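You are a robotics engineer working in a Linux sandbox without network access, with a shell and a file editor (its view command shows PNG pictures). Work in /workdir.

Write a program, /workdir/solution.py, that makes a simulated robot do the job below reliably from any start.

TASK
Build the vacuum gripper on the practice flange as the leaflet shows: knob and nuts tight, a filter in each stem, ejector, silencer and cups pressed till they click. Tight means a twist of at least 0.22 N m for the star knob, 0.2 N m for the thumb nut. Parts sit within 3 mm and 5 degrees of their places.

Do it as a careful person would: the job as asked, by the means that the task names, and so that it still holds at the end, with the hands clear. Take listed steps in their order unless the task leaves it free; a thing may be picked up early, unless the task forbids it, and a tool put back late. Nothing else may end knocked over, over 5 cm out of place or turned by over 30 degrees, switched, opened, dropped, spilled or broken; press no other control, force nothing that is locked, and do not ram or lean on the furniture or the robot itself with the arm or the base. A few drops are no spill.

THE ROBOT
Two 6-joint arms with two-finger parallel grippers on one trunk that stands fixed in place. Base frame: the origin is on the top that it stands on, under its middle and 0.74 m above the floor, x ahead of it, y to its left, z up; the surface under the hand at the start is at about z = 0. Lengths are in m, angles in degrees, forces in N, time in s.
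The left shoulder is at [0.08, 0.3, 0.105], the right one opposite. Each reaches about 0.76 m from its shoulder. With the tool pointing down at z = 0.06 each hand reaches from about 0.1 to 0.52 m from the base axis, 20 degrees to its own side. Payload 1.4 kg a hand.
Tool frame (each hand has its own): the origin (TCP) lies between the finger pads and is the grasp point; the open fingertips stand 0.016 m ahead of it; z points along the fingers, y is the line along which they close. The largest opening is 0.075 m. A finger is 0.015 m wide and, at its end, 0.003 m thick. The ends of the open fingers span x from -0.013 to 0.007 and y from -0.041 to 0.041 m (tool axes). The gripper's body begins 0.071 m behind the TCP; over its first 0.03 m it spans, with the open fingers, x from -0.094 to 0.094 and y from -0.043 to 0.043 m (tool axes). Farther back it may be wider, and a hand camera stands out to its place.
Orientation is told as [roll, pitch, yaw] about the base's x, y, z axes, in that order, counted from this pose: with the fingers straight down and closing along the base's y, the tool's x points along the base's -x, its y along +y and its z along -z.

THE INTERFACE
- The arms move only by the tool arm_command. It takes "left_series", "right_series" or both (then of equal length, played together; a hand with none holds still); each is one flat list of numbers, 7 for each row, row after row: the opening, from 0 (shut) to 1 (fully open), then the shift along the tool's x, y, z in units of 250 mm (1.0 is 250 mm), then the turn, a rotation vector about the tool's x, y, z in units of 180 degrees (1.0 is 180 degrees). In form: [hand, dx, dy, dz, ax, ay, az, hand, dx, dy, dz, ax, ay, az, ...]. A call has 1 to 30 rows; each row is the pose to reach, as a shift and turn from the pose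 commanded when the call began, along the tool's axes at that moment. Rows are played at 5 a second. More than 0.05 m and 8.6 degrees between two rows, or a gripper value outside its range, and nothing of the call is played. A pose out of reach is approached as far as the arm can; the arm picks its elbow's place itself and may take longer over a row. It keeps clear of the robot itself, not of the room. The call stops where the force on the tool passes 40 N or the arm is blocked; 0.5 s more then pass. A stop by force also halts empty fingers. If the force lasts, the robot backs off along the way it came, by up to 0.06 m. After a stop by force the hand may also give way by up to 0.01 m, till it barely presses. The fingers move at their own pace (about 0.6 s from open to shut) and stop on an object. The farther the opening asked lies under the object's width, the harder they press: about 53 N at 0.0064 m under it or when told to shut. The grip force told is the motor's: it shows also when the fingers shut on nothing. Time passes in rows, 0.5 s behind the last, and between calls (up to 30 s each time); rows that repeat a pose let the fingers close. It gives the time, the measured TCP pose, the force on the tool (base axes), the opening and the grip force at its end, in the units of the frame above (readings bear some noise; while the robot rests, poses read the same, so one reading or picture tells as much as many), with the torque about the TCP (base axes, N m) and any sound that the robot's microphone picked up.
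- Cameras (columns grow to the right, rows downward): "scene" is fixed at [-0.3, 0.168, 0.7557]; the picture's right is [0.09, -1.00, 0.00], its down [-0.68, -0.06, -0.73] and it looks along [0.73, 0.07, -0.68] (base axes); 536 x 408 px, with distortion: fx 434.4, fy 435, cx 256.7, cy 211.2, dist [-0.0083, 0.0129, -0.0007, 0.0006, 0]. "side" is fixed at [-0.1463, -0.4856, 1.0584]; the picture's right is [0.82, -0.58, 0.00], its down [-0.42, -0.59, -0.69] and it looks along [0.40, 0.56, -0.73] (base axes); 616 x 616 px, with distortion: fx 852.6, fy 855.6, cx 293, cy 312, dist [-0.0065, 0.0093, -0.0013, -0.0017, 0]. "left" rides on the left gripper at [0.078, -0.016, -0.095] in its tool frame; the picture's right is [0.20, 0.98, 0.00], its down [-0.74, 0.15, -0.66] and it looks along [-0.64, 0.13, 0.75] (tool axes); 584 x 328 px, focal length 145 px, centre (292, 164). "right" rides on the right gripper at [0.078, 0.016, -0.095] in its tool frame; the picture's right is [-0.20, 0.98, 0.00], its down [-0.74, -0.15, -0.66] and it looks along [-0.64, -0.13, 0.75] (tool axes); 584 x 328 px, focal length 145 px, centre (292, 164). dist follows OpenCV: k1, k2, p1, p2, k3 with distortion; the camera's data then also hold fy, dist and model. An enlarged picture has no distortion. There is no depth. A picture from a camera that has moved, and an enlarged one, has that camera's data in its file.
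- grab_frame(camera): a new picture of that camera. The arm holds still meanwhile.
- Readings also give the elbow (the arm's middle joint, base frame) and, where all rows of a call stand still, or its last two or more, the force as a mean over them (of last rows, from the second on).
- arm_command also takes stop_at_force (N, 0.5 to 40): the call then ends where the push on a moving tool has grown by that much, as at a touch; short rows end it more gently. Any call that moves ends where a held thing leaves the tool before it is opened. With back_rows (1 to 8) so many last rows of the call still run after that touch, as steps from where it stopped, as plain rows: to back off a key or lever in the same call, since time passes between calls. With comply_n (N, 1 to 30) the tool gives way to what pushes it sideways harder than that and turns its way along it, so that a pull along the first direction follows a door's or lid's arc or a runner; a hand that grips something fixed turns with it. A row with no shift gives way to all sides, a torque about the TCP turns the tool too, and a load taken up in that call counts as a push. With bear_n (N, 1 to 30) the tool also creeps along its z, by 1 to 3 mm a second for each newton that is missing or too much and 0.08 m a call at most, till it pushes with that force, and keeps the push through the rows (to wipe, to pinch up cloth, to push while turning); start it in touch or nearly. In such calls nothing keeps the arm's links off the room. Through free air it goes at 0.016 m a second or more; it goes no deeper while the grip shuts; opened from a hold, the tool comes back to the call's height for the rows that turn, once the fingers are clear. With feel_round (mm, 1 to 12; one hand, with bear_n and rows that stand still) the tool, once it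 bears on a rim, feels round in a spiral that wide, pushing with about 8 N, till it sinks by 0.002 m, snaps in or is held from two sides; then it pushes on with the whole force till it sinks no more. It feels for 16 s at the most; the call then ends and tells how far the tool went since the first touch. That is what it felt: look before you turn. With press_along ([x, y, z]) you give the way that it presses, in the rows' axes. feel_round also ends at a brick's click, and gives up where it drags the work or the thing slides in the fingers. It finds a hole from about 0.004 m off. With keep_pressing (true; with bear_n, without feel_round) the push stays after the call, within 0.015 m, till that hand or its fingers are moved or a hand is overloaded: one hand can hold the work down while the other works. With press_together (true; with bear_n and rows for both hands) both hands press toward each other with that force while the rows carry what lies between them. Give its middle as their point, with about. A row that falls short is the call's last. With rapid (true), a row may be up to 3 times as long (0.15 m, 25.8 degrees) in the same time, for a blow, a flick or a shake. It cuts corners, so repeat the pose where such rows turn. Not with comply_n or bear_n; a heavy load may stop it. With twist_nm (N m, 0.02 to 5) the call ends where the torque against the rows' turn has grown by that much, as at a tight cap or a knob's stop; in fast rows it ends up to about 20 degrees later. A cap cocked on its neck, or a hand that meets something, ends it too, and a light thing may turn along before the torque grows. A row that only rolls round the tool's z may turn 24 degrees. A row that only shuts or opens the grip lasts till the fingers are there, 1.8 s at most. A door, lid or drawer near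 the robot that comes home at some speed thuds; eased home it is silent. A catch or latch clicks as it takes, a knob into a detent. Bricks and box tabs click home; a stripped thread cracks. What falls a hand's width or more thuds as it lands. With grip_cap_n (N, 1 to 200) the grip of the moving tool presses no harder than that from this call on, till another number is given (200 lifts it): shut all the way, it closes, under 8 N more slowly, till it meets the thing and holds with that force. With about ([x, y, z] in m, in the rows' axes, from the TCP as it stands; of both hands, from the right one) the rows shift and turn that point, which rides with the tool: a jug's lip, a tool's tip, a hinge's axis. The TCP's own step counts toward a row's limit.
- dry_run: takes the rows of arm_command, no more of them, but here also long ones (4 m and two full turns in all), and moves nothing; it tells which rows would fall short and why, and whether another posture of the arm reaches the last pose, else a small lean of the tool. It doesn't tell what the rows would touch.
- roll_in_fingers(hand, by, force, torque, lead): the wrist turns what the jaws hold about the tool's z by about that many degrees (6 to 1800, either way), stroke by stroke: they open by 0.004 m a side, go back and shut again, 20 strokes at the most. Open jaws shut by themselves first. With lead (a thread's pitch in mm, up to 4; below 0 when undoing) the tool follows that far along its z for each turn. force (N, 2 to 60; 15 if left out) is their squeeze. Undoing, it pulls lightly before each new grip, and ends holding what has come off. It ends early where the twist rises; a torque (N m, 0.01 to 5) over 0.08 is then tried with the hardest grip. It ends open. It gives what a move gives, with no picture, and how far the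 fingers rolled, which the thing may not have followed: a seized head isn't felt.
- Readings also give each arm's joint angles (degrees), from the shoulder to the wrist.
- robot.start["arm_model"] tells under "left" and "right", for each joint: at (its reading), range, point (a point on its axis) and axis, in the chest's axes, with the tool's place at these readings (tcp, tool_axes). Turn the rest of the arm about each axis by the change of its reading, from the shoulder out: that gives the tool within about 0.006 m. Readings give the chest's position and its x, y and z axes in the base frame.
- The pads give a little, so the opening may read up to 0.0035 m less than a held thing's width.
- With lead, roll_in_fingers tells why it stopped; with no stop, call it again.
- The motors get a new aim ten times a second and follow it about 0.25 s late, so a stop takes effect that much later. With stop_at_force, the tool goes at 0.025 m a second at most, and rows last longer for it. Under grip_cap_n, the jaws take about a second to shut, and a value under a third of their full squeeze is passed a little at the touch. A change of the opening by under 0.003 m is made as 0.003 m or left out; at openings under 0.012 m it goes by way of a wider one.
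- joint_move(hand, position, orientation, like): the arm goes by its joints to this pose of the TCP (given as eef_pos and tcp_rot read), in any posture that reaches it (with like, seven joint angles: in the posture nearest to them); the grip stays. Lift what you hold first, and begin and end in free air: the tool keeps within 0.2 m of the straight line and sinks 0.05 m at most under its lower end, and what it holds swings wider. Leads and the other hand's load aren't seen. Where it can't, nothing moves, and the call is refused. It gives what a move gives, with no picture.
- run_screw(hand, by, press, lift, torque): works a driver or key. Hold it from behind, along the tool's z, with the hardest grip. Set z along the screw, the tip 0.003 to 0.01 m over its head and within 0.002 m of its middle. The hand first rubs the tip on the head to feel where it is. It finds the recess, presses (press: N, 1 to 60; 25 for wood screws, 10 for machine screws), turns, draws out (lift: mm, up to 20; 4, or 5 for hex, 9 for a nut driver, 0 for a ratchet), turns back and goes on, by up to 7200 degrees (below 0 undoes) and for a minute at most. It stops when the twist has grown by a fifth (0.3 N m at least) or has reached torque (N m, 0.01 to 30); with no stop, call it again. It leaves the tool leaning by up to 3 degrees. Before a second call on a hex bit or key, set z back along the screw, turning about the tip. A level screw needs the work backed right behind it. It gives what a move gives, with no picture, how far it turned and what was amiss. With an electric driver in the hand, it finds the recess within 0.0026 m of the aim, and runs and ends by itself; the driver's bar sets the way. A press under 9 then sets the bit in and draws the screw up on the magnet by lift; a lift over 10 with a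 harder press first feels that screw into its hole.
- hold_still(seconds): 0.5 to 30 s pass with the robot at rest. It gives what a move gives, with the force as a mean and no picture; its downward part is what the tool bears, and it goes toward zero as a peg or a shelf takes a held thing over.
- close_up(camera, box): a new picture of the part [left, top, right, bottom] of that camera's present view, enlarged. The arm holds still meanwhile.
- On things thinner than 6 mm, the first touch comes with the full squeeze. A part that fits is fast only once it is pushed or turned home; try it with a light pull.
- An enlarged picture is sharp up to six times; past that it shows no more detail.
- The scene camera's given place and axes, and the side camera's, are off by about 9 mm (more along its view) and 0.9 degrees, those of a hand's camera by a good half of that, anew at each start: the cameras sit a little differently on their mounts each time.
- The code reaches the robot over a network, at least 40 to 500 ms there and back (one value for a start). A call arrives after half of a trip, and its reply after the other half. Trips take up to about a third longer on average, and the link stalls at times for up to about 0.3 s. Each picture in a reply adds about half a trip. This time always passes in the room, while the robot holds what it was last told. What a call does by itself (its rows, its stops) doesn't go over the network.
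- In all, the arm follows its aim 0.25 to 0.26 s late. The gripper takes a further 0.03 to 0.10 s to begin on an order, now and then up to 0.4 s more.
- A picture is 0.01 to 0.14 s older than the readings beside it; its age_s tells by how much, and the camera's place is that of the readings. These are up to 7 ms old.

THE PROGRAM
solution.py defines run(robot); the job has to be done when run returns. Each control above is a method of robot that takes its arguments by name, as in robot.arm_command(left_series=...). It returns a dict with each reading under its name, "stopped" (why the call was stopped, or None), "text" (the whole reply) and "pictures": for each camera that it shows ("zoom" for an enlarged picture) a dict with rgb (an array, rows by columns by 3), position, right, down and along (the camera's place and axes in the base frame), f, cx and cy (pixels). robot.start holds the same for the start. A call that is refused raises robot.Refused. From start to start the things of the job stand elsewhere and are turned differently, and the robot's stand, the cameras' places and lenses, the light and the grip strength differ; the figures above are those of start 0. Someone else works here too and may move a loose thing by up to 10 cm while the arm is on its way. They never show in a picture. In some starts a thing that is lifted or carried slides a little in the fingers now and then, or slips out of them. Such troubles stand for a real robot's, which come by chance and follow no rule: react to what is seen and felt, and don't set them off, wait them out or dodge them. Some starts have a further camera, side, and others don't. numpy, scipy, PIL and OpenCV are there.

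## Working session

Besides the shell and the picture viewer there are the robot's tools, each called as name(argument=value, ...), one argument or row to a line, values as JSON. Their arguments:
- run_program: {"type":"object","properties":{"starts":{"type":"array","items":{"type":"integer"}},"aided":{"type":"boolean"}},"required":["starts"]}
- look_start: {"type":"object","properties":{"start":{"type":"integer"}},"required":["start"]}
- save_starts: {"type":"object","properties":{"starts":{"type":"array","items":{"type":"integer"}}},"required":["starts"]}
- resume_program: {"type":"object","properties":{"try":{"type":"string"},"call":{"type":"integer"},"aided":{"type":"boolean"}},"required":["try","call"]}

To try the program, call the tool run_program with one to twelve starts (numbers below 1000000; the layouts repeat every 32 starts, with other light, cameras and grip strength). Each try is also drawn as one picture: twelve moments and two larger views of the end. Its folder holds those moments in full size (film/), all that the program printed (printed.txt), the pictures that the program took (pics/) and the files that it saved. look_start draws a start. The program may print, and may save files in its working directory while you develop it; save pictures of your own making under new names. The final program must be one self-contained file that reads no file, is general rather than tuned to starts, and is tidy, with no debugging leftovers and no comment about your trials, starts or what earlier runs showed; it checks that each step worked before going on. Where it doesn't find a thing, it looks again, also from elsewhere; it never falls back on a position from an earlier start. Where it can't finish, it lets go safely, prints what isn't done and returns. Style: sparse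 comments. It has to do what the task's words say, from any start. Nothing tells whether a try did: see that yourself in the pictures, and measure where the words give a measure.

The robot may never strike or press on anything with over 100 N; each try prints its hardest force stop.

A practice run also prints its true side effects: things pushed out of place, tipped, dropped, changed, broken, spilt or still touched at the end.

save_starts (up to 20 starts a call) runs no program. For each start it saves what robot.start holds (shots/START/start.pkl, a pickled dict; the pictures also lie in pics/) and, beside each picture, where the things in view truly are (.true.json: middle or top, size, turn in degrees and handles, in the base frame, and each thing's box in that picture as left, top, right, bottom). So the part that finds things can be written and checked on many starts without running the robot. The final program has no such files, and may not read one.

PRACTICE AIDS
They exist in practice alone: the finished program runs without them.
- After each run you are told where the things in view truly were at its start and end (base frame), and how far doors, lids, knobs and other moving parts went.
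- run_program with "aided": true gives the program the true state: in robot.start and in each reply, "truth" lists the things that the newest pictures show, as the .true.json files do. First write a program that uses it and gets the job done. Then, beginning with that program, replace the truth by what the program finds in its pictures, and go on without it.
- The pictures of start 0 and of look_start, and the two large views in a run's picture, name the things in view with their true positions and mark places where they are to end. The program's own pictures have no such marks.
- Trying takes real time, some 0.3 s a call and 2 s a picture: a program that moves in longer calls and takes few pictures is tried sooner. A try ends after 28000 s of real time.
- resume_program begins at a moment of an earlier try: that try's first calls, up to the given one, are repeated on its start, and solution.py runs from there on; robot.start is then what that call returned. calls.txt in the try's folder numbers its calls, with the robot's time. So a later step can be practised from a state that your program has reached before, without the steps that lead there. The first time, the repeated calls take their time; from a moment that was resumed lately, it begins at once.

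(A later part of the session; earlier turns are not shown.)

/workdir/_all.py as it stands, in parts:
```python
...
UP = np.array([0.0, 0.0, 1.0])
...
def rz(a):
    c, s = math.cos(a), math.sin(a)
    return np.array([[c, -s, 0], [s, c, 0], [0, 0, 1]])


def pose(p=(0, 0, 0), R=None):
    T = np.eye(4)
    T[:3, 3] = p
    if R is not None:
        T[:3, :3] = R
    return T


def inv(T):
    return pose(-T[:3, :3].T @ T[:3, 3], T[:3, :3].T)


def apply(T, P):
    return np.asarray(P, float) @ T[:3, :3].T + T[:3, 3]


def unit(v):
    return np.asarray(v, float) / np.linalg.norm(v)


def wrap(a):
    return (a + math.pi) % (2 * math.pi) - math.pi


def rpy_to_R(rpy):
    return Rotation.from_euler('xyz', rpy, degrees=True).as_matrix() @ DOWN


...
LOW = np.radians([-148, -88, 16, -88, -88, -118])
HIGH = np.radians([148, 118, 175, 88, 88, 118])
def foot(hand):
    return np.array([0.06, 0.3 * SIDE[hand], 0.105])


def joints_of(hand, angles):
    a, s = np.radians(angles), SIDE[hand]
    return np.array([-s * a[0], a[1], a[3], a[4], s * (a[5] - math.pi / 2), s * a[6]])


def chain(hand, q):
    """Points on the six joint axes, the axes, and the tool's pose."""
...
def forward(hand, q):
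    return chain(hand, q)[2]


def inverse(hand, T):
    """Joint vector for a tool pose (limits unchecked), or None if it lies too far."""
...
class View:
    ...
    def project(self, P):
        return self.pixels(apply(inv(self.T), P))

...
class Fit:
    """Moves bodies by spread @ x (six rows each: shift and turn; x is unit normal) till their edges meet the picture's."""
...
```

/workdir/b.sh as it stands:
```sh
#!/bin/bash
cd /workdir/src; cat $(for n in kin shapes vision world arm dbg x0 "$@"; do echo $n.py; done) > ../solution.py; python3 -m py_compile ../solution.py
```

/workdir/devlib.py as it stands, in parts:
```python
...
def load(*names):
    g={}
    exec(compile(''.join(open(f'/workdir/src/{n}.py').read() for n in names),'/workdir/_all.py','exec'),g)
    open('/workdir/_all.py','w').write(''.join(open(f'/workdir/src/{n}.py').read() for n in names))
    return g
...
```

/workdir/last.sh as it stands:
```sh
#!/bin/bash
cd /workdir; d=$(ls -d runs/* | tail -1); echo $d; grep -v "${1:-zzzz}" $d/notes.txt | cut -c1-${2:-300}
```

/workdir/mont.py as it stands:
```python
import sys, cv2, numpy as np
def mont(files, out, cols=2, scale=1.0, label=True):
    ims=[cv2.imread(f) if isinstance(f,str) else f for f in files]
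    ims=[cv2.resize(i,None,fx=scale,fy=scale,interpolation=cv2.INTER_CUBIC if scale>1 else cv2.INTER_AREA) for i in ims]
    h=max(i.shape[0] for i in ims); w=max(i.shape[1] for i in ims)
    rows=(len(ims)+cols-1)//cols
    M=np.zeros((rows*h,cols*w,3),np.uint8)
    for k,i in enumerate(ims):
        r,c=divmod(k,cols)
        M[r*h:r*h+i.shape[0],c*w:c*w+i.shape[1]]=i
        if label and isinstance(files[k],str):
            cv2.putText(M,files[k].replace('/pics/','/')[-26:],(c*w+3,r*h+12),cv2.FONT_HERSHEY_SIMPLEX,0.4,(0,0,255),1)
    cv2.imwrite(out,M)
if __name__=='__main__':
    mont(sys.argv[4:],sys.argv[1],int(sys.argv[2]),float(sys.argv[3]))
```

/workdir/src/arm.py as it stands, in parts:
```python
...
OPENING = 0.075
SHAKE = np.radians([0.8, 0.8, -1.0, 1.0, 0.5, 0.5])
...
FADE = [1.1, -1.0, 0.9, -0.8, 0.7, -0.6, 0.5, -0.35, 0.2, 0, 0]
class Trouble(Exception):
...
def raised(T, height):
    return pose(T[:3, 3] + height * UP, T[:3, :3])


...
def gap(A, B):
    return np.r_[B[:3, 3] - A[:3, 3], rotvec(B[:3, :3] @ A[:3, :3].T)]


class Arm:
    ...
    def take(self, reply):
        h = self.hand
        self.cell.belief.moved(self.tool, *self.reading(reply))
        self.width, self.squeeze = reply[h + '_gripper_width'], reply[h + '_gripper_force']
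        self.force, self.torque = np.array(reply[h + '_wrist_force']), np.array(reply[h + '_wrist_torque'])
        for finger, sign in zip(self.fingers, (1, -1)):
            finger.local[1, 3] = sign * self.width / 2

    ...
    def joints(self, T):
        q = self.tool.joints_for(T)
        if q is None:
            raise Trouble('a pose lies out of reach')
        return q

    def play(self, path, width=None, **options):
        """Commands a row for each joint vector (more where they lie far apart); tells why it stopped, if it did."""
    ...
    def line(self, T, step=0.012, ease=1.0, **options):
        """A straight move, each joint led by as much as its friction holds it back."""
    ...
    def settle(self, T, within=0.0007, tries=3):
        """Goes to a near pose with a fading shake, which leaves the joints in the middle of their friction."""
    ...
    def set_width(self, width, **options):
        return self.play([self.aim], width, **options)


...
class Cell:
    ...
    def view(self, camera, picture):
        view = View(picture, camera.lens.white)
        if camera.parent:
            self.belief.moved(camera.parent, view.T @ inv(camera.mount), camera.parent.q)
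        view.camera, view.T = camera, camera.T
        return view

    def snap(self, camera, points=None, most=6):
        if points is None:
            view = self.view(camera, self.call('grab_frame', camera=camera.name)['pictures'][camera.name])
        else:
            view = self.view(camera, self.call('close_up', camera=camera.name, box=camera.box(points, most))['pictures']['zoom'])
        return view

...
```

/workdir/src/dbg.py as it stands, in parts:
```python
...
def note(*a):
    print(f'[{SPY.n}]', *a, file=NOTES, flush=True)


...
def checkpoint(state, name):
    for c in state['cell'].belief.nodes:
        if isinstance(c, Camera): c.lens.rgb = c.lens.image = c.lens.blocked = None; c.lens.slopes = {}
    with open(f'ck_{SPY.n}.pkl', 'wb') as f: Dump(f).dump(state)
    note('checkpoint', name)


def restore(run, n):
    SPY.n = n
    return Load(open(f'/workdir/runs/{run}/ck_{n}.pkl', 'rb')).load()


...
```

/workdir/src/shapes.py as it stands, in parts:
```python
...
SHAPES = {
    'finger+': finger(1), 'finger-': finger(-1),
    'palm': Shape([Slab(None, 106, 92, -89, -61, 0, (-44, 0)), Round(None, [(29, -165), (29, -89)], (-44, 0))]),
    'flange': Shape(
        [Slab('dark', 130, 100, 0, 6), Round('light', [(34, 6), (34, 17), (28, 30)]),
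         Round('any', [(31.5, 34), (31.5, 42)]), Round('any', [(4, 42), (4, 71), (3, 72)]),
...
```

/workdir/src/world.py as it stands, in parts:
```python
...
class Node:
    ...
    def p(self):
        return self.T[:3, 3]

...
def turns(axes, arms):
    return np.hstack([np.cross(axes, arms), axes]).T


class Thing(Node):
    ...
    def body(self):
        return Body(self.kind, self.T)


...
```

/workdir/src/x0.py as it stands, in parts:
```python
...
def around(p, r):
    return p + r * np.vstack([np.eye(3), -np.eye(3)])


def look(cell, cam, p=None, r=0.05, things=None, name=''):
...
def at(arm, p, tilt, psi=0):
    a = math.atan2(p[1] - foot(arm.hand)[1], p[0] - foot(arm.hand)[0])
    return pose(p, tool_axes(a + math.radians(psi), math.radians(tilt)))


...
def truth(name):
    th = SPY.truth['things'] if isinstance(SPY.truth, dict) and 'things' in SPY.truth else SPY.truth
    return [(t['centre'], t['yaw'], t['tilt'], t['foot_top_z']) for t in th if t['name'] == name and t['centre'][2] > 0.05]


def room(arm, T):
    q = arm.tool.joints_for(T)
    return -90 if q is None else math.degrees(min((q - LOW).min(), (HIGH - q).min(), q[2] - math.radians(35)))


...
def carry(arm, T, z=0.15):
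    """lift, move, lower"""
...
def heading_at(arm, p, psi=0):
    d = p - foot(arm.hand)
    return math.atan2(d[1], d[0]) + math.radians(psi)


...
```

```bash
cd /workdir && cat > t.py <<'E'
from devlib import *
lay=pickle.load(open('lay.pkl','rb'))
g=load('kin','shapes','vision','world','arm')
tool_axes=g['tool_axes']
def hold(heading,tilt,floor):
    R=tool_axes(heading,tilt); p=-0.012*R[:,2]; p[2]=floor+0.016*math.cos(tilt)+0.007*math.sin(tilt); return pose(p,R)
def mint(hand,p,h,elbow):
    for t in range(0,75):
        q=inverse(hand,pose(p)@hold(h,math.radians(t),0.0015))
        if q is not None and min((q-LOW).min(),(HIGH-q).min())>0.03 and q[2]>math.radians(elbow): return t
    return 99
for s in range(32):
    th=lay[s]['things']; th=th.values() if isinstance(th,dict) else th
    hand='right' if s==6 else 'left'; out=[]
    for t in th:
        if t['name']!='keeper plate': continue
        c=np.array(t['centre']); c[2]=0.012; d=c-foot(hand); b=math.atan2(d[1],d[0]); a=math.radians(t['yaw']+90)
        if math.cos(a-b)<0: a+=math.pi
        u=np.array([math.cos(a),math.sin(a),0])
        r=lambda p: np.linalg.norm((p-foot(hand))[:2])
        out.append((r(c),'r %.3f end %.3f psi %4.0f | mid %2d/%2d end %2d/%2d'%(r(c),r(c-0.068*u),math.degrees(wrap(a-b)),mint(hand,c,a,35),mint(hand,c,a,20),mint(hand,c-0.058*u,a,35),mint(hand,c-0.058*u,a,20))))
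    print('%2d'%s,'   ||  '.join(o for _,o in sorted(out)))
E
python3 t.py
```

```text
 0 r 0.707 end 0.651 psi   32 | mid 67/64 end 53/51   ||  r 0.748 end 0.694 psi   37 | mid 99/99 end 72/68
 1 r 0.613 end 0.582 psi   60 | mid 65/61 end 64/58   ||  r 0.677 end 0.649 psi   63 | mid 99/99 end 99/99
 2 r 0.630 end 0.580 psi   40 | mid 48/46 end 38/35   ||  r 0.678 end 0.632 psi   45 | mid 68/65 end 58/55
 3 r 0.378 end 0.341 psi   53 | mid  0/ 0 end  0/ 0   ||  r 0.437 end 0.407 psi   59 | mid  0/ 0 end  0/ 0
 4 r 0.580 end 0.530 psi   40 | mid 34/32 end 23/20   ||  r 0.628 end 0.582 psi   45 | mid 51/49 end 41/38
 5 r 0.355 end 0.318 psi   53 | mid  0/ 0 end  0/ 0   ||  r 0.415 end 0.384 psi   59 | mid  0/ 0 end  0/ 0
 6 r 0.477 end 0.415 psi   22 | mid  5/ 4 end  0/ 0   ||  r 0.508 end 0.450 psi   29 | mid 13/11 end  0/ 0
 7 r 0.689 end 0.656 psi   58 | mid 99/99 end 99/99   ||  r 0.751 end 0.721 psi   61 | mid 99/99 end 99/99
 8 r 0.649 end 0.597 psi   39 | mid 53/50 end 42/39   ||  r 0.696 end 0.648 psi   43 | mid 73/70 end 61/59
 9 r 0.706 end 0.646 psi   28 | mid 64/61 end 50/48   ||  r 0.743 end 0.686 psi   33 | mid 99/99 end 65/62
10 r 0.610 end 0.560 psi   41 | mid 43/40 end 32/29   ||  r 0.659 end 0.613 psi   46 | mid 62/59 end 52/49
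11 r 0.558 end 0.496 psi   23 | mid 25/23 end 12/10   ||  r 0.589 end 0.531 psi   29 | mid 33/31 end 21/19
12 r 0.613 end 0.563 psi   40 | mid 43/41 end 32/30   ||  r 0.662 end 0.616 psi   44 | mid 62/59 end 52/49
13 r 0.683 end 0.617 psi   15 | mid 53/51 end 39/38   ||  r 0.704 end 0.640 psi   20 | mid 60/58 end 46/44
14 r 0.715 end 0.670 psi   46 | mid 99/99 end 73/70   ||  r 0.769 end 0.727 psi   50 | mid 99/99 end 99/99
15 r 0.684 end 0.645 psi   53 | mid 99/99 end 73/70   ||  r 0.742 end 0.706 psi   56 | mid 99/99 end 99/99
16 r 0.706 end 0.654 psi   38 | mid 72/69 end 59/56   ||  r 0.752 end 0.704 psi   43 | mid 99/99 end 99/99
17 r 0.641 end 0.573 psi    4 | mid 42/40 end 29/27   ||  r 0.650 end 0.584 psi   10 | mid 44/42 end 31/30
18 r 0.698 end 0.649 psi   42 | mid 73/69 end 60/58   ||  r 0.748 end 0.702 psi   46 | mid 99/99 end 99/99
19 r 0.604 end 0.543 psi   26 | mid 36/34 end 24/22   ||  r 0.638 end 0.581 psi   32 | mid 46/44 end 35/32
20 r 0.611 end 0.580 psi   60 | mid 64/60 end 62/57   ||  r 0.674 end 0.647 psi   63 | mid 99/99 end 99/99
21 r 0.580 end 0.532 psi   43 | mid 35/32 end 24/21   ||  r 0.631 end 0.588 psi   48 | mid 54/51 end 45/42
22 r 0.718 end 0.662 psi   33 | mid 72/69 end 57/55   ||  r 0.760 end 0.707 psi   37 | mid 99/99 end 99/99
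23 r 0.648 end 0.599 psi   42 | mid 55/53 end 45/42   ||  r 0.699 end 0.654 psi   47 | mid 99/99 end 68/65
24 r 0.665 end 0.625 psi   52 | mid 72/69 end 65/62   ||  r 0.723 end 0.687 psi   56 | mid 99/99 end 99/99
25 r 0.663 end 0.638 psi   66 | mid 99/99 end 99/99   ||  r 0.729 end 0.707 psi   68 | mid 99/99 end 99/99
26 r 0.643 end 0.615 psi   63 | mid 99/99 end 99/99   ||  r 0.707 end 0.682 psi   66 | mid 99/99 end 99/99
27 r 0.722 end 0.675 psi   45 | mid 99/99 end 74/71   ||  r 0.774 end 0.731 psi   49 | mid 99/99 end 99/99
28 r 0.656 end 0.597 psi   28 | mid 50/47 end 38/35   ||  r 0.693 end 0.637 psi   33 | mid 63/61 end 50/48
29 r 0.605 end 0.577 psi   62 | mid 66/62 end 68/61   ||  r 0.669 end 0.644 psi   65 | mid 99/99 end 99/99
30 r 0.730 end 0.667 psi   20 | mid 69/66 end 53/50   ||  r 0.759 end 0.697 psi   25 | mid 99/99 end 64/61
31 r 0.641 end 0.573 psi    1 | mid 41/40 end 29/27   ||  r 0.647 end 0.579 psi    8 | mid 43/41 end 30/29
```

```bash
cd /workdir && cat >> src/x0.py <<'E'


def hook_pose(arm, tip, roll, least=25):
    for t in range(least, 70):
        R = tool_axes(heading_at(arm, tip), math.radians(t)) @ rz(math.radians(roll))
        T = pose(tip - R @ [0.002, 0, 0.012], R)
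        if room(arm, T) > 1: return T, t
    raise Trouble('too far')


def ktruth():
    th = SPY.truth['things'] if isinstance(SPY.truth, dict) and 'things' in SPY.truth else SPY.truth
    return [(t['centre'], t['yaw'], t['tilt']) for t in th if t['name'] == 'keeper plate']


def drag(W, kp, to, roll):
    cell = W['cell']; L = cell.arms[0]; cam = L.camera
    def hole():
        return min((apply(kp.T, [0, s * 0.05, 0]) for s in (-1, 1)), key=lambda p: np.linalg.norm(p - foot('left')))
    out = lambda: unit((hole() - foot('left')) * [1, 1, 0])
    L.grip = 0.03 / OPENING
    T, t = hook_pose(L, hole() + 0.05 * UP - 0.04 * out(), roll); note('tilt', t)
    carry(L, T, 0.17); look(cell, cam, kp.p, 0.12)
    for c in cell.fixed: look(cell, c, kp.p, 0.12)
    L.set_width(0)
    T, t = hook_pose(L, hole() + 0.004 * out() - 0.001 * UP, roll); note('tilt', t)
    A = lambda: hook_pose(L, hole() + 0.004 * out() - 0.001 * UP, roll)[0]
    L.line(raised(A(), 0.025)); L.settle(raised(A(), 0.022), 0.001, 1); look(cell, cam, hole(), 0.06)
    L.settle(raised(A(), 0.018), 0.001, 2); note('gap', gap(L.T, raised(A(), 0.018))[:3] * 1e3, np.degrees(L.tool.q))
    L.line(A(), 0.004); note('gap', gap(L.T, A())[:3] * 1e3, L.force, ktruth())
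    cell.snap(cam, around(hole(), 0.06)); cell.snap(cell.fixed[0], around(hole(), 0.12))
    checkpoint(W, 'hooked')
    a = hole() + 0.004 * out() - 0.001 * UP
    d = np.r_[to, 0] - a * [1, 1, 0]; n = np.linalg.norm(d)
    for s0 in np.arange(0, n, 0.04):
        path = []
        for s in np.arange(s0 + 0.008, s0 + 0.0401, 0.008):
            p = a + d * min(s, n) / n; p[2] = max(0.002, a[2] - s * 0.3)
            path.append(L.joints(hook_pose(L, p, roll)[0]))
        st = L.play(path + [path[-1]])
        cell.snap(cell.fixed[0], around(p, 0.14))
        note('drag', st, p * 1e3, apply(L.T, [0.002, 0, 0.012]) * 1e3, L.force, ktruth())
    L.line(raised(L.T, 0.04))
E
cat > src/e2.py <<'E'


def main(robot):
    W = restore('023_start0', 229); cell = W['cell']; L = cell.arms[0]; cam = L.camera
    drag(W, W['k1'], (0.47, 0.54), 60)
    checkpoint(W, 'k1 dragged')
    drag(W, W['k2'], (0.54, 0.45), 60)
    checkpoint(W, 'k2 dragged')
E
./b.sh e2
```

```text
(no output)
```

resume_program(
  try="023_start0",
  call=229,
  aided=true,
)

```text
start 0: the program ran to its end; ended at 626 s after 58 calls; force stops 0; side effects: none; picture: runs/024_start0/film.png
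truly, at the start (base frame, m): gripper frame middle [0.612, 0.511, 0.02], turned -167.0 degrees; cup stem middle [0.458, 0.109, 0.029], turned -120.0 degrees; filter middle [0.414, 0.134, 0.016], turned -120.0 degrees; cup stem middle [0.434, 0.067, 0.029], turned -120.0 degrees; filter middle [0.39, 0.092, 0.016], turned -120.0 degrees; cup stem middle [0.41, 0.026, 0.029], turned -120.0 degrees; filter middle [0.367, 0.05, 0.016], turned -120.0 degrees; cup stem middle [0.386, -0.016, 0.029], turned -120.0 degrees; filter middle [0.343, 0.009, 0.016], turned -120.0 degrees; keeper plate middle [0.754, 0.437, 0.016], turned -47.0 degrees; keeper plate middle [0.803, 0.384, 0.016], turned -47.0 degrees; star knob middle [0.214, 0.264, 0.008], turned -124.0 degrees; suction cup middle [0.334, 0.231, 0.018], turned -146.0 degrees; suction cup middle [0.301, 0.128, 0.018], turned -155.0 degrees; suction cup middle [0.226, 0.064, 0.018], turned -155.0 degrees; suction cup middle [0.169, -0.046, 0.018], turned -143.0 degrees
truly, at the end (base frame, m): gripper frame middle [0.451, 0.26, 0.062], turned -135.0 degrees; cup stem middle [0.478, 0.357, 0.073], turned -86.0 degrees; filter middle [0.414, 0.134, 0.016], turned -120.0 degrees; cup stem middle [0.548, 0.286, 0.073], turned -89.0 degrees; filter middle [0.39, 0.092, 0.016], turned -120.0 degrees; cup stem middle [0.426, 0.163, 0.073], turned -102.0 degrees; filter middle [0.367, 0.05, 0.016], turned -120.0 degrees; cup stem middle [0.355, 0.234, 0.073], turned -88.0 degrees; filter middle [0.343, 0.009, 0.016], turned -120.0 degrees; keeper plate middle [0.532, 0.54, 0.004], turned -82.0 degrees; keeper plate middle [0.7, 0.373, 0.004], turned -113.0 degrees; star knob middle [0.451, 0.26, 0.066], turned -148.0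 degrees; suction cup middle [0.334, 0.231, 0.018], turned -146.0 degrees; suction cup middle [0.301, 0.128, 0.018], turned -155.0 degrees; suction cup middle [0.226, 0.064, 0.018], turned -155.0 degrees; suction cup middle [0.169, -0.046, 0.018], turned -143.0 degrees
calls 287 real 57
```

```bash
cd /workdir && ./last.sh "zzz" 260; ls runs/024*/pics | tail -60 | grep png | tr '\n' ' '
```

```text
runs/024_start0
[229] tilt 34
[231] look  left [('keeper', 0.88, 250), ('keeper', 0.8, 241)] x2 12.0
[232] look  side [('keeper', 0.96, 26), ('keeper', 0.86, 251)] x2 4.6
[233] look  scene [('keeper', 0.28, 194), ('keeper', 0.54, 35), ('stem', 0.72, 71)] x2 3.5
[234] tilt 41
[237] look  left [('keeper', 0.11, 245), ('keeper', 0.13, 233)] x2 0.4
[239] gap [ 0.09 -0.03 -1.41] [  5.21  65.12  31.9   37.95   2.66 -57.4 ]
[240] gap [-1.91 -0.83  0.51] [ 1.8 -0.6  1.4] [([0.753, 0.438, 0.017], -44.0, 2), ([0.803, 0.384, 0.016], -47.0, 0)]
[242] checkpoint hooked
[244] drag None [687.4  423.95   2.  ] [690.55 420.26   5.05] [-0.7 -0.5  0.2] [([0.723, 0.45, 0.018], -46.0, 7), ([0.803, 0.384, 0.016], -48.0, 0)]
[246] drag None [652.12 442.78   2.  ] [662.54 437.44   4.58] [ 0.7 -1.2 -0.5] [([0.703, 0.461, 0.004], -51.0, 0), ([0.803, 0.384, 0.016], -48.0, 0)]
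[248] drag None [616.83 461.62   2.  ] [623.82 461.64   8.1 ] [ 1.  -0.6  0. ] [([0.681, 0.471, 0.004], -72.0, 0), ([0.803, 0.384, 0.016], -48.0, 0)]
[250] drag None [581.54 480.46   2.  ] [588.12 481.46   6.33] [ 1.2 -0.2  1.1] [([0.646, 0.488, 0.004], -74.0, 0), ([0.803, 0.384, 0.016], -48.0, 0)]
[252] drag None [546.25 499.29   2.  ] [552.93 501.45   5.48] [1.  0.5 0. ] [([0.61, 0.507, 0.004], -75.0, 0), ([0.803, 0.384, 0.016], -48.0, 0)]
[254] drag None [510.97 518.13   2.  ] [519.14 520.75   4.42] [1.1 0.1 1. ] [([0.576, 0.525, 0.004], -76.0, 0), ([0.803, 0.384, 0.016], -48.0, 0)]
[256] drag None [475.68 536.97   2.  ] [481.84 538.79   3.68] [0.6 0.  0.1] [([0.538, 0.539, 0.004], -80.0, 0), ([0.803, 0.384, 0.016], -48.0, 0)]
[258] drag None [470. 540.   2.] [476.55 541.58   3.64] [ 1.2 -0.5  0. ] [([0.533, 0.54, 0.004], -82.0, 0), ([0.803, 0.384, 0.016], -48.0, 0)]
[259] checkpoint k1 dragged
[259] tilt 43
[261] look  left [('keeper', 0.06, 250), ('keeper', 0.81, 250)] x2 20.0
[262] look  side [('keeper', 0.03, 64), ('keeper', 1.0, 25)] x2 0.6
[263] look  scene [('keeper', 0.02, 251), ('keeper', 0.35, 191)] x2 2.9
[264] tilt 51
[267] look  left [('keeper', 0.76, 243)] x2 68.6
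[269] gap [ 1.19 -2.23  2.31] [  0.41  66.51  37.64  18.21   3.06 -58.18]
[270] gap [-1.54  1.   -7.71] [-4.4 -0.1 -0.3] [([0.532, 0.54, 0.004], -82.0, 0), ([0.803, 0.384, 0.016], -48.0, 0)]
[272] checkpoint hooked
[274] drag None [735.7  367.67   2.  ] [738.4  365.79   3.5 ] [2.6 0.4 0.4] [([0.532, 0.54, 0.004], -82.0, 0), ([0.782, 0.362, 0.016], -83.0, 9)]
[276] drag None [698.83 383.18   2.  ] [701.82 382.55   7.68] [-1.6 -0.1  0.8] [([0.532, 0.54, 0.004], -82.0, 0), ([0.746, 0.359, 0.012], -103.0, 9)]
[278] drag None [661.96 398.69   2.  ] [664.91 397.25   6.18] [ 2.1 -0.3  0.6] [([0.532, 0.54, 0.004], -82.0, 0), ([0.709, 0.367, 0.004], -112.0, 0)]
[280] drag None [625.09 414.2    2.  ] [631.84 414.54   9.24] [2.4 0.  0.2] [([0.532, 0.54, 0.004], -82.0, 0), ([0.7, 0.373, 0.004], -113.0, 0)]
[282] drag None [588.22 429.71   2.  ] [592.2  428.13   2.53] [ 1.4 -0.6  0.9] [([0.532, 0.54, 0.004], -82.0, 0), ([0.7, 0.373, 0.004], -113.0, 0)]
[284] drag None [551.35 445.23   2.  ] [554.28 445.33   2.5 ] [ 0.9  0.  -0.3] [([0.532, 0.54, 0.004], -82.0, 0), ([0.7, 0.373, 0.004], -113.0, 0)]
[286] drag None [540. 450.   2.] [544.24 450.58   2.18] [ 0.4  0.1 -0.7] [([0.532, 0.54, 0.004], -82.0, 0), ([0.7, 0.373, 0.004], -113.0, 0)]
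[287] checkpoint k2 dragged
264_zoom.png 266_zoom.png 267_zoom.png 268_zoom.png 272_zoom.png 276_zoom.png 277_zoom.png 279_zoom.png 281_zoom.png 283_zoom.png 286_zoom.png 288_zoom.png 290_zoom.png 292_zoom.png 294_zoom.png 297_zoom.png 298_zoom.png 299_zoom.png 303_zoom.png 307_zoom.png 308_zoom.png 311_zoom.png 313_zoom.png 315_zoom.png 317_zoom.png 319_zoom.png 321_zoom.png 323_zoom.png 
```

```bash
cd /workdir && rm -f v/*.png; d=runs/024_start0; python3 mont.py v/a.png 4 0.55 $d/fits/02{31,37,61,67}_0.jpg $d/pics/{276,277,279,281,307,308,311,315}_zoom.png
```

```text
(no output)
```

View /workdir/v/a.png

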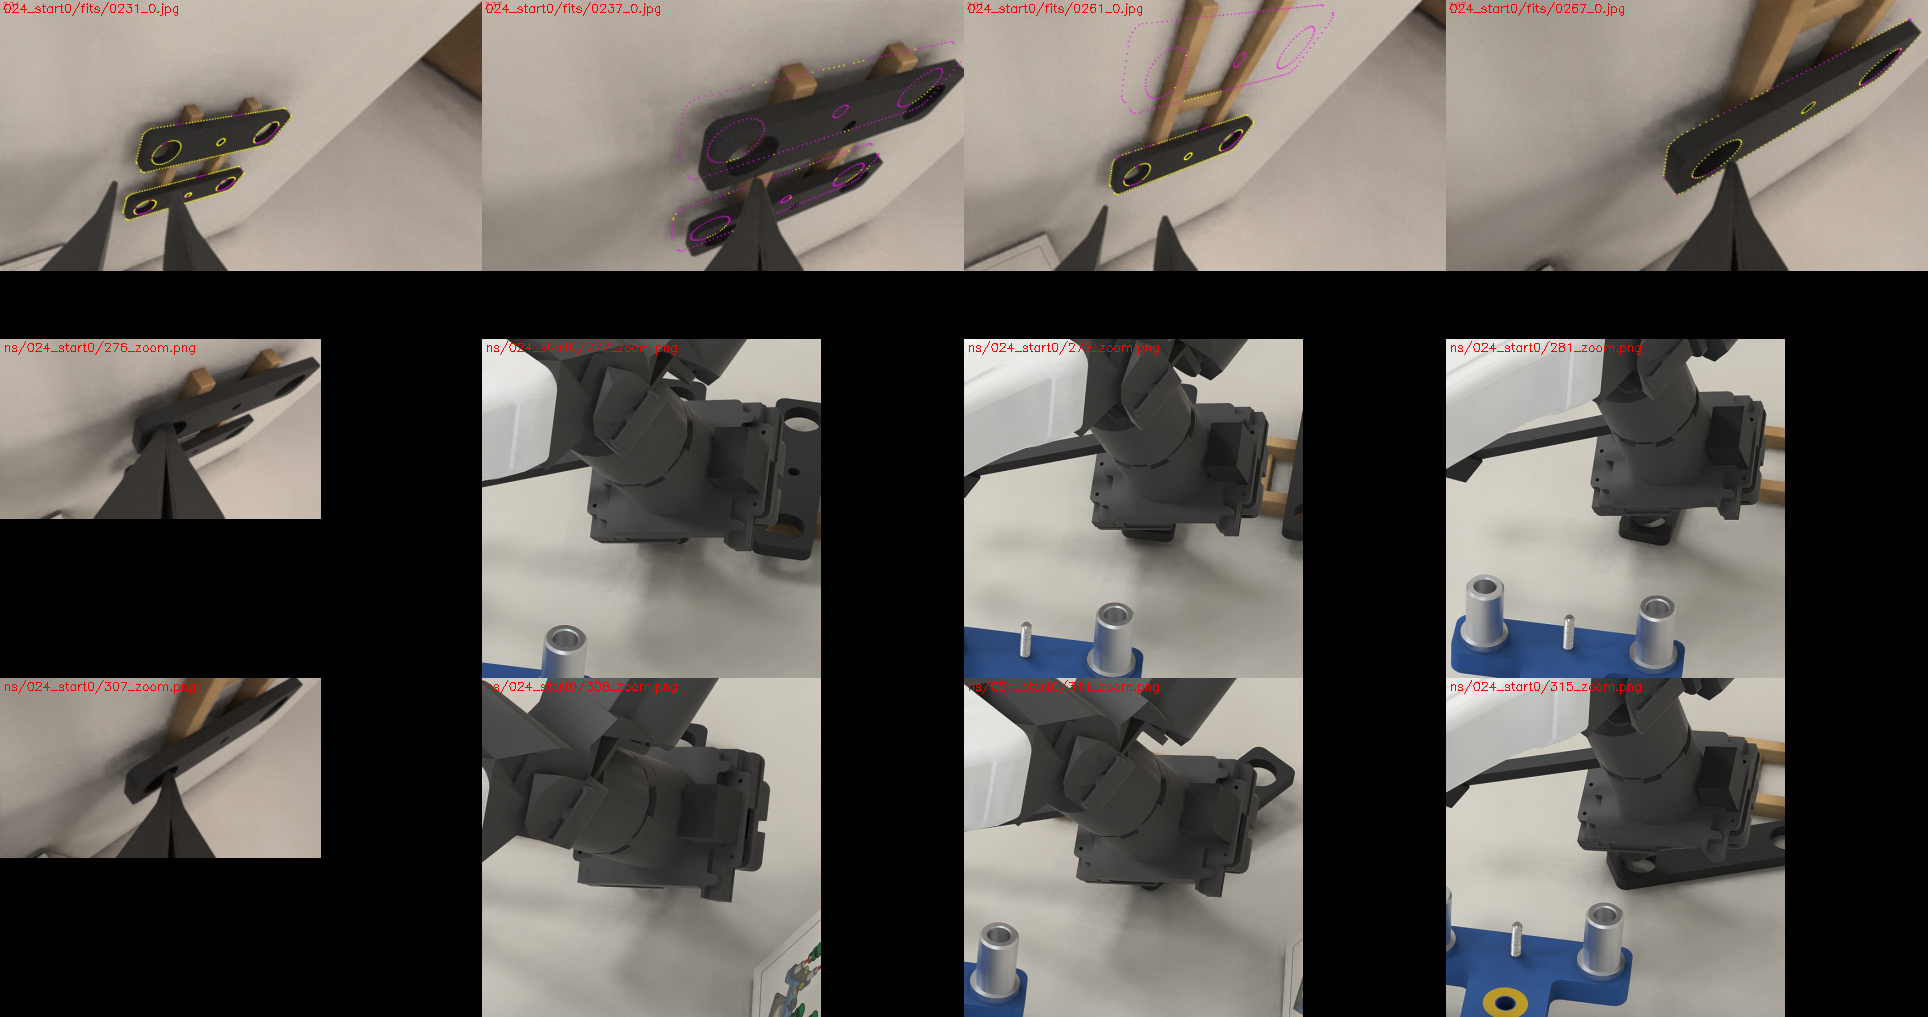

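```bash
cd /workdir && cat > cal.py <<'E'
from devlib import *
import io
g=load('kin','shapes','vision','world','arm')
globals().update(g)
class Load(pickle.Unpickler):
    def persistent_load(self,p): return None if p[0]=='spy' else SHAPES[p[1]] if p[0]=='shape' else g[p[1]]
def ck(run,n): return Load(open(f'/workdir/runs/{run}/ck_{n}.pkl','rb')).load()
def log(run):
    out={}
    for n,name,a,r in pickle.load(open(f'/workdir/runs/{run}/log.pkl','rb')):
        out[n]=(name,a,r)
    return out
def pic(r):
    p=list(r['pictures'].values())[0]; return dict(p,rgb=cv2.imdecode(p['rgb'],1))
E
cat > t.py <<'E'
from cal import *
np.set_printoptions(precision=1,suppress=True)
W=ck('023_start0',229); cell=W['cell']; L=cell.arms[0]; lg=log('024_start0')
print('k',W['k1'].p*1e3,W['k2'].p*1e3)
print('joint terms',np.degrees(L.tool.values[6:12]),L.tool.values[12:18]*100,np.degrees(L.tool.values[18:24]))
for n in sorted(lg):
    name,a,r=lg[n]
    if 'left_eef_pos' in r:
        for arm in cell.arms: arm.take(r)
    elif a['camera']=='left':
        v=cell.view(L.camera,pic(r))
        ks=[W['k1'],W['k2']] if n<240 else [W['k2']]
        bodies=[k.body() for k in ks]
        piv=L.T[:3,3]
        best=None
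        for rep in range(3):
            S=np.vstack([np.hstack([np.eye(6)[:,:3]*0.006,turns(np.eye(3),b.T[:3,3]-piv)*0.025]) for b in bodies])
            f=Fit(v,bodies,S,L.bodies())
        D=bodies[0].T@inv(ks[0].T)
        E=gap(L.T,inv(D)@L.T)
        pts,ax,_=chain('left',L.tool.q); J=turns(ax,L.T[:3,3]-pts)
        Wt=np.diag([1,1,1,.1,.1,.1])
        dq=np.linalg.solve(J.T@Wt@Wt@J+1e-3*np.eye(6),J.T@Wt@Wt@E)
        print(n,np.degrees(L.tool.q),f.support.round(2),'err',E[:3]*1e3,np.degrees(E[3:]),'dq',np.degrees(dq))
E
python3 t.py
```

```text
k [755.3 438.2  12. ] [804.4 385.2  12. ]
joint terms [ 0.2  0.9 -0.   4.   0.3  0.3] [-0.6 -0.6 -0.3  0.6 -0.5  0. ] [0.  0.2 0.8 0.5 0.2 0. ]
231 [  4.6  54.8  41.8  44.3   2.3 -56.5] [0.9 0.8] err [-3.7 -0.6 -1.1] [-0.1  0.1  0. ] dq [ 0.  -0.6  1.   0.1 -0.1  0.2]
237 [  4.9  65.   31.1  38.3   2.3 -56.8] [0.8 0.8] err [-12.3   0.7  -4.4] [-0.1  0.1  0.1] dq [ 0.1 -1.8  3.1  0.9  0.1  0.3]
241 [  5.3  64.8  37.3  32.6   2.6 -57.5] [0.8] err [-7.1 -0.8 -4. ] [-0.6 -0.4  0.7] dq [ 0.  -1.1  2.3 -0.2  0.2  1.1]
261 [  0.3  60.1  35.9  36.1   2.6 -57. ] [0.8] err [-6.8  1.2 -3.1] [-0.6 -0.2  0.2] dq [ 0.2 -1.2  2.1  0.1 -0.3  0.6]
267 [  0.4  68.2  33.   23.    3.1 -57.8] [0.8] err [-9.1  1.7 -4.9] [-0.4 -0.2  0.5] dq [ 0.1 -1.6  2.9  0.2  0.4  0.8]
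271 [  0.2  67.7  37.1  17.5   2.9 -58.3] [0.8] err [-5.5  3.6 -2.8] [-0.1 -0.   0.7] dq [ 0.2 -0.9  1.8 -0.   0.4  0.4]
```

```bash
cd /workdir && cat > t.py <<'E'
from cal import *
np.set_printoptions(precision=1,suppress=True)
lg=log('024_start0')
for n in sorted(lg):
    name,a,r=lg[n]
    if 'left_eef_pos' in r and n<272:
        read,told=pose(r['left_eef_pos'],rpy_to_R(r['left_tcp_rot'])),joints_of('left',r['left_joint angles'])
        q=inverse('left',read)
        e=gap(forward('left',told),read)
        print(n,np.degrees(told),None if q is None else np.degrees(q),e[:3]*1e3,np.degrees(e[3:]),(np.array(r['left_elbow'])-chain('left',told)[0][2])*1e3,r['left_wrist_force'])
    elif a.get('camera')=='left':
        v=View(pic(r)); 
        print('   cam', (inv(read)@v.T)[:3,3]*1e3, list(r['pictures'].values())[0].get('age_s'))
E
python3 t.py
```

```text
230 [  4.6  54.8  41.8  44.4   2.2 -56.4] [  4.6  54.8  41.8  44.3   2.3 -56.5] [ 0.1  0.3 -0.2] [ 0.1 -0.   0. ] [-0.1  0.1 -0.1] [-1.7, -0.8, 0.0]
   cam [ 77.3 -16.8 -95.8] 0.027
234 [  4.7  55.3  40.1  45.1   2.2 -56.4] [  4.7  55.1  40.6  44.8   2.2 -56.4] [-0.2 -0.1 -0.8] [-0.   0.  -0.1] [-0.1 -0.6 -0.3] [-0.8, -0.4, -0.6]
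235 [  5.   64.8  33.7  35.9   2.6 -57.2] [  5.   64.9  33.5  36.    2.6 -57.1] [ 0.4 -0.5  0.3] [-0.1 -0.1 -0. ] [ 0.2 -0.5  0.6] [2.6, 0.0, 0.1]
236 [  4.9  65.1  31.   38.4   2.4 -56.8] [  4.9  65.   31.1  38.3   2.3 -56.8] [0.  0.1 0.1] [-0.  -0.  -0.1] [-0.4 -0.3 -0.3] [-1.2, -1.1, -0.1]
   cam [ 76.9 -16.8 -95.8] 0.024
238 [  5.1  66.4  29.2  39.1   2.3 -57.3] [  5.1  66.5  29.   39.2   2.3 -57.3] [-0.   0.4  0.1] [0. 0. 0.] [ 0.1 -0.4  0.5] [-0.1, -0.4, -1.4]
239 [  5.2  65.   32.1  37.8   2.6 -57.4] [  5.2  65.1  31.9  37.9   2.7 -57.4] [-0.1  0.3 -0.3] [0.  0.1 0.1] [-0.1  0.4  0.5] [-3.1, 0.3, -0.5]
240 [  5.3  64.8  37.2  32.6   2.6 -57.4] [  5.3  64.8  37.3  32.6   2.6 -57.5] [-0.2 -0.1 -0.5] [ 0.1  0.1 -0. ] [ 0.3 -0.  -0.3] [1.8, -0.6, 1.4]
   cam [ 77.3 -16.7 -95.2] 0.029
243 [  7.   63.2  37.7  41.2   2.2 -57.3] [  7.   63.3  37.4  41.4   2.2 -57.3] [-0.1  0.1 -0.2] [-0.   0.1  0. ] [ 0.3 -0.2 -0. ] [-0.7, -0.5, 0.2]
245 [  9.2  61.7  38.5  47.1   1.3 -57.1] [  9.2  61.7  38.4  47.1   1.3 -57.1] [-0.1  0.5  0.4] [ 0.  -0.   0.1] [-0.2  0.7 -0.1] [0.7, -1.2, -0.5]
247 [ 12.1  51.9  55.4  41.6   1.8 -57.1] [ 12.2  51.9  55.4  41.6   1.8 -57.2] [-0.3  0.5 -0.3] [ 0.   0.1 -0. ] [0.3 0.1 0. ] [1.0, -0.6, 0.0]
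249 [ 15.   44.   69.9  35.1   2.  -56.8] [ 15.   44.   69.9  35.1   2.  -56.9] [ 0.2 -0.2 -0. ] [ 0.  -0.  -0.1] [0.4 0.3 0.2] [1.2, -0.2, 1.1]
251 [ 18.2  38.1  79.9  31.3   1.9 -56.9] [ 18.2  38.1  80.   31.2   2.  -56.8] [-0.2 -0.1 -0.4] [0.1 0.  0.1] [ 0.2 -0.2  0.2] [1.0, 0.5, 0.0]
253 [ 21.5  32.9  88.8  27.4   2.  -56.8] [ 21.6  32.8  88.9  27.2   2.  -56.8] [-0.1  0.6  0.1] [ 0.1 -0.1  0. ] [-0.2  0.   0.4] [1.1, 0.1, 1.0]
255 [ 25.3  28.2  96.1  25.2   2.3 -56.8] [ 25.2  28.2  96.1  25.2   2.3 -56.8] [ 0.2 -0.5 -0.3] [-0.  0. -0.] [0.1 0.1 0.5] [0.6, 0.0, 0.1]
257 [ 25.8  27.6  97.1  24.8   2.4 -56.7] [ 25.8  27.6  97.1  24.8   2.4 -56.6] [-0.1 -0.1  0. ] [ 0.  -0.   0.1] [-0.3  0.2  0. ] [1.2, -0.5, 0.0]
259 [ 25.7  25.9  90.   33.4   2.6 -56.6] [ 25.7  25.9  90.1  33.3   2.6 -56.6] [-0.2  0.2 -0.5] [-0.  0.  0.] [ 0.2  0.3 -0.3] [-0.3, -0.8, 0.0]
260 [  0.3  60.1  35.9  36.2   2.7 -57. ] [  0.3  60.1  35.9  36.1   2.6 -57. ] [ 0.2 -0.   0. ] [-0. -0. -0.] [ 0.1 -0.3  0.5] [-2.2, -0.5, -1.1]
   cam [ 77.1 -16.7 -95.6] 0.053
264 [  0.3  60.2  34.8  36.7   2.4 -57.1] [  0.3  60.3  34.7  36.8   2.5 -57.1] [-0.1  0.5 -0. ] [0.1 0.  0.1] [ 0.1 -0.3 -0.3] [-0.1, -0.5, -0.2]
265 [  0.4  67.7  33.2  22.9   3.1 -57.8] [  0.4  67.9  32.9  23.    3.1 -57.8] [ 0.5 -0.6  0.4] [-0.  -0.1 -0.1] [-0.3  0.2 -0.2] [-3.1, 0.4, 1.1]
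266 [  0.4  68.2  33.1  23.    3.1 -57.9] [  0.4  68.2  33.   23.    3.1 -57.8] [0.1 0.2 0.8] [-0.1 -0.1  0.1] [-0.1  0.2 -0. ] [-1.1, 0.3, -0.1]
   cam [ 76.9 -16.3 -95.7] 0.028
268 [ -0.1  67.7  35.1  19.8   3.2 -58.1] [ -0.1  67.8  35.   19.8   3.2 -58.1] [ 0.2 -0.5  0.2] [ 0. -0. -0.] [-0.4 -0.4 -0.1] [5.0, -0.4, 0.1]
269 [  0.4  66.4  37.8  18.1   3.  -58.2] [  0.4  66.5  37.6  18.2   3.1 -58.2] [ 0.   0.2 -0.4] [0.  0.1 0.1] [0.2 0.2 0.3] [0.5, -0.6, 0.3]
270 [  0.2  67.7  37.1  17.5   2.9 -58.2] [  0.2  67.7  37.1  17.5   2.9 -58.3] [-0.  -0.2 -0.3] [ 0.1  0.1 -0. ] [-0.4  0.1 -0.1] [-4.4, -0.1, -0.3]
   cam [ 77.4 -17.  -95.1] 0.053
```

```bash
cd /workdir && cat > src/e2.py <<'E'


def main(robot):
    W = restore('023_start0', 229); cell = W['cell']; L = cell.arms[0]; cam = L.camera
    L.grip = 1
    carry(L, at(L, (0.55, 0.4, 0.12), 40), 0.17)
    for e in (80, 65, 55, 50, 45, 40, 35, 30, 25, 20, 30, 45, 65):
        b = e - 13.76
        q = np.radians([8, 68 - b / 2, e, 0, 0, -50]); q[3] = math.radians(135) - q[1] - q[2]
        L.play([q + a * SHAKE for a in FADE]); L.play([q] * 5)
        note(e, np.degrees(q), np.degrees(L.tool.q), L.force)
        cell.snap(cam, around(W['k1'].p, 0.13)); cell.snap(cell.fixed[0])
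E
./b.sh e2
```

```text
(no output)
```

resume_program(
  try="023_start0",
  call=229,
  aided=true,
)

```text
start 0: the program ran to its end; ended at 619 s after 53 calls; force stops 0; side effects: none; picture: runs/025_start0/film.png
truly, at the start (base frame, m): gripper frame middle [0.612, 0.511, 0.02], turned -167.0 degrees; cup stem middle [0.458, 0.109, 0.029], turned -120.0 degrees; filter middle [0.414, 0.134, 0.016], turned -120.0 degrees; cup stem middle [0.434, 0.067, 0.029], turned -120.0 degrees; filter middle [0.39, 0.092, 0.016], turned -120.0 degrees; cup stem middle [0.41, 0.026, 0.029], turned -120.0 degrees; filter middle [0.367, 0.05, 0.016], turned -120.0 degrees; cup stem middle [0.386, -0.016, 0.029], turned -120.0 degrees; filter middle [0.343, 0.009, 0.016], turned -120.0 degrees; keeper plate middle [0.754, 0.437, 0.016], turned -47.0 degrees; keeper plate middle [0.803, 0.384, 0.016], turned -47.0 degrees; star knob middle [0.214, 0.264, 0.008], turned -124.0 degrees; suction cup middle [0.334, 0.231, 0.018], turned -146.0 degrees; suction cup middle [0.301, 0.128, 0.018], turned -155.0 degrees; suction cup middle [0.226, 0.064, 0.018], turned -155.0 degrees; suction cup middle [0.169, -0.046, 0.018], turned -143.0 degrees
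truly, at the end (base frame, m): gripper frame middle [0.451, 0.26, 0.062], turned -135.0 degrees; cup stem middle [0.478, 0.357, 0.073], turned -86.0 degrees; filter middle [0.414, 0.134, 0.016], turned -120.0 degrees; cup stem middle [0.548, 0.286, 0.073], turned -89.0 degrees; filter middle [0.39, 0.092, 0.016], turned -120.0 degrees; cup stem middle [0.426, 0.163, 0.073], turned -102.0 degrees; filter middle [0.367, 0.05, 0.016], turned -120.0 degrees; cup stem middle [0.355, 0.234, 0.073], turned -88.0 degrees; filter middle [0.343, 0.009, 0.016], turned -120.0 degrees; keeper plate middle [0.754, 0.437, 0.016], turned -47.0 degrees; keeper plate middle [0.803, 0.384, 0.016], turned -47.0 degrees; star knob middle [0.451, 0.26, 0.066], turned -148.0 degrees; suction cup middle [0.334, 0.231, 0.018], turned -146.0 degrees; suction cup middle [0.301, 0.128, 0.018], turned -155.0 degrees; suction cup middle [0.226, 0.064, 0.018], turned -155.0 degrees; suction cup middle [0.169, -0.046, 0.018], turned -143.0 degrees
calls 282 real 57
```

```bash
cd /workdir && ./last.sh "zzz" 260; cat > t.py <<'E'
from cal import *
np.set_printoptions(precision=1,suppress=True)
W=ck('023_start0',229); cell=W['cell']; L=cell.arms[0]; lg=log('025_start0'); ims=[]
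for n in sorted(lg):
    name,a,r=lg[n]
    if 'left_eef_pos' in r:
        for arm in cell.arms: arm.take(r)
    elif a['camera']=='left':
        v=cell.view(L.camera,pic(r))
        ks=[W['k1'],W['k2']]
        bodies=[k.body() for k in ks]
        piv=L.T[:3,3]
        for rep in range(3):
            S=np.vstack([np.hstack([np.eye(6)[:,:3]*0.008,turns(np.eye(3),b.T[:3,3]-piv)*0.015]) for b in bodies])
            f=Fit(v,bodies,S,L.bodies())
        D=bodies[0].T@inv(ks[0].T)
        E=gap(L.T,inv(D)@L.T)
        print(n,np.degrees(L.tool.q),f.support.round(2),'err',E[:3]*1e3,np.degrees(E[3:]))
    else:
        v=cell.view(cell.fixed[0],pic(r)); im=v.rgb[:,:,::-1].copy()
        pts=chain('left',L.tool.q)[0][1:5]
        cv2.polylines(im,[v.project(np.vstack([pts,L.T[:3,3]])).astype(np.int32)],False,(0,0,255),1)
        cv2.putText(im,'%.0f'%math.degrees(L.tool.q[2]),(20,130),0,1,(0,0,255),2)
        ims.append(im[80:450,20:520])
cv2.imwrite('v/a.png',np.vstack([np.hstack([ims[i] for i in row]) for row in ((0,2,4),(6,8,9))]))
E
rm -f v/*.png; python3 t.py
```

```text
runs/025_start0
[232] 80 [  8.    34.88  80.    20.12   0.   -50.  ] [  7.7   35.05  79.72  19.98  -0.23 -49.5 ] [0.2 0.4 0.4]
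[236] 65 [  8.    42.38  65.    27.62   0.   -50.  ] [  7.76  42.49  64.42  27.77  -0.27 -49.61] [-0.5 -0.1  0.2]
[240] 55 [  8.    47.38  55.    32.62   0.   -50.  ] [  7.83  47.79  54.9   32.54  -0.37 -49.57] [ 0.1 -0.3 -0.4]
[244] 50 [  8.    49.88  50.    35.12   0.   -50.  ] [  7.8   50.22  49.87  34.97  -0.24 -49.75] [-0.1  0.9 -0.1]
[248] 45 [  8.    52.38  45.    37.62   0.   -50.  ] [  7.66  53.23  43.42  38.42  -0.2  -49.53] [-0.3 -0.2  0.2]
[252] 40 [  8.    54.88  40.    40.12   0.   -50.  ] [  7.77  55.07  39.56  40.2   -0.34 -49.55] [-0.3  0.5 -0.6]
[256] 35 [  8.    57.38  35.    42.62   0.   -50.  ] [  7.83  58.45  33.26  43.23  -0.33 -49.79] [ 1.5  0.1 -0.1]
[260] 30 [  8.    59.88  30.    45.12   0.   -50.  ] [  7.77  60.03  30.49  44.57  -0.2  -49.53] [ 0.4 -0.4 -0.8]
[264] 25 [  8.    62.38  25.    47.62   0.   -50.  ] [  7.47  62.47  33.11  46.69   0.23 -49.83] [-14.8  -2.3  -5.1]
[268] 20 [  8.    64.88  20.    50.12   0.   -50.  ] [  7.82  62.83  32.73  47.8    0.04 -49.46] [3.3 0.  0.1]
[272] 30 [  8.    59.88  30.    45.12   0.   -50.  ] [  8.03  60.16  29.88  44.96   0.1  -49.29] [-0.5 -0.8 -0.5]
[276] 45 [  8.    52.38  45.    37.62   0.   -50.  ] [  8.07  52.95  42.49  38.02   0.22 -49.18] [ 1.2 -0.5  0.5]
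[280] 65 [  8.    42.38  65.    27.62   0.   -50.  ] [  7.99  42.43  64.47  27.85   0.14 -49.14] [-0.4  0.7  0. ]
233 [  7.7  35.   79.7  20.   -0.2 -49.5] [0.7 0.8] err [-1.6  0.7  0.6] [-0.1  0.1  0.1]
237 [  7.8  42.5  64.4  27.8  -0.3 -49.6] [0.8 0.8] err [-1.5  1.9  0.7] [-0.1  0.1  0.2]
241 [  7.8  47.8  54.9  32.5  -0.4 -49.6] [0.8 0.8] err [-1.9  1.4  0. ] [-0.1  0.2  0.1]
245 [  7.8  50.2  49.9  35.   -0.2 -49.8] [0.8 0.8] err [-2.8  1.7 -0.3] [-0.1  0.2  0.2]
249 [  7.7  53.2  43.4  38.4  -0.2 -49.5] [0.8 0.8] err [-4.   0.9 -0.5] [-0.1  0.2  0. ]
253 [  7.8  55.1  39.6  40.2  -0.3 -49.6] [0.8 0.8] err [-5.1  1.3 -1.5] [-0.1  0.1  0.2]
257 [  7.8  58.4  33.3  43.2  -0.3 -49.8] [0.8 0.8] err [-9.2  0.4 -3.3] [-0.1  0.2  0.1]
261 [  7.8  60.   30.5  44.6  -0.2 -49.5] [0.8 0.8] err [-13.2   0.5  -4.4] [-0.1  0.1  0.1]
265 [  7.5  62.5  33.1  46.7   0.2 -49.8] [0.7 0.8] err [-14.5   0.4  -6.6] [-0.1  0.2  0.1]
269 [  7.8  62.8  32.7  47.8   0.  -49.5] [0.7 0.8] err [-11.   -0.9   0. ] [ 0.  -0.8 -0.1]
273 [  8.   60.2  29.9  45.    0.1 -49.3] [0.8 0.8] err [-14.1   0.3  -4.7] [-0.1  0.2  0.2]
277 [  8.1  53.   42.5  38.    0.2 -49.2] [0.8 0.8] err [-3.8  1.1 -0.6] [-0.1  0.   0.2]
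281 [  8.   42.4  64.5  27.9   0.1 -49.1] [0.8 0.8] err [-1.6  0.5  0.7] [-0.1  0.2  0.1]
```

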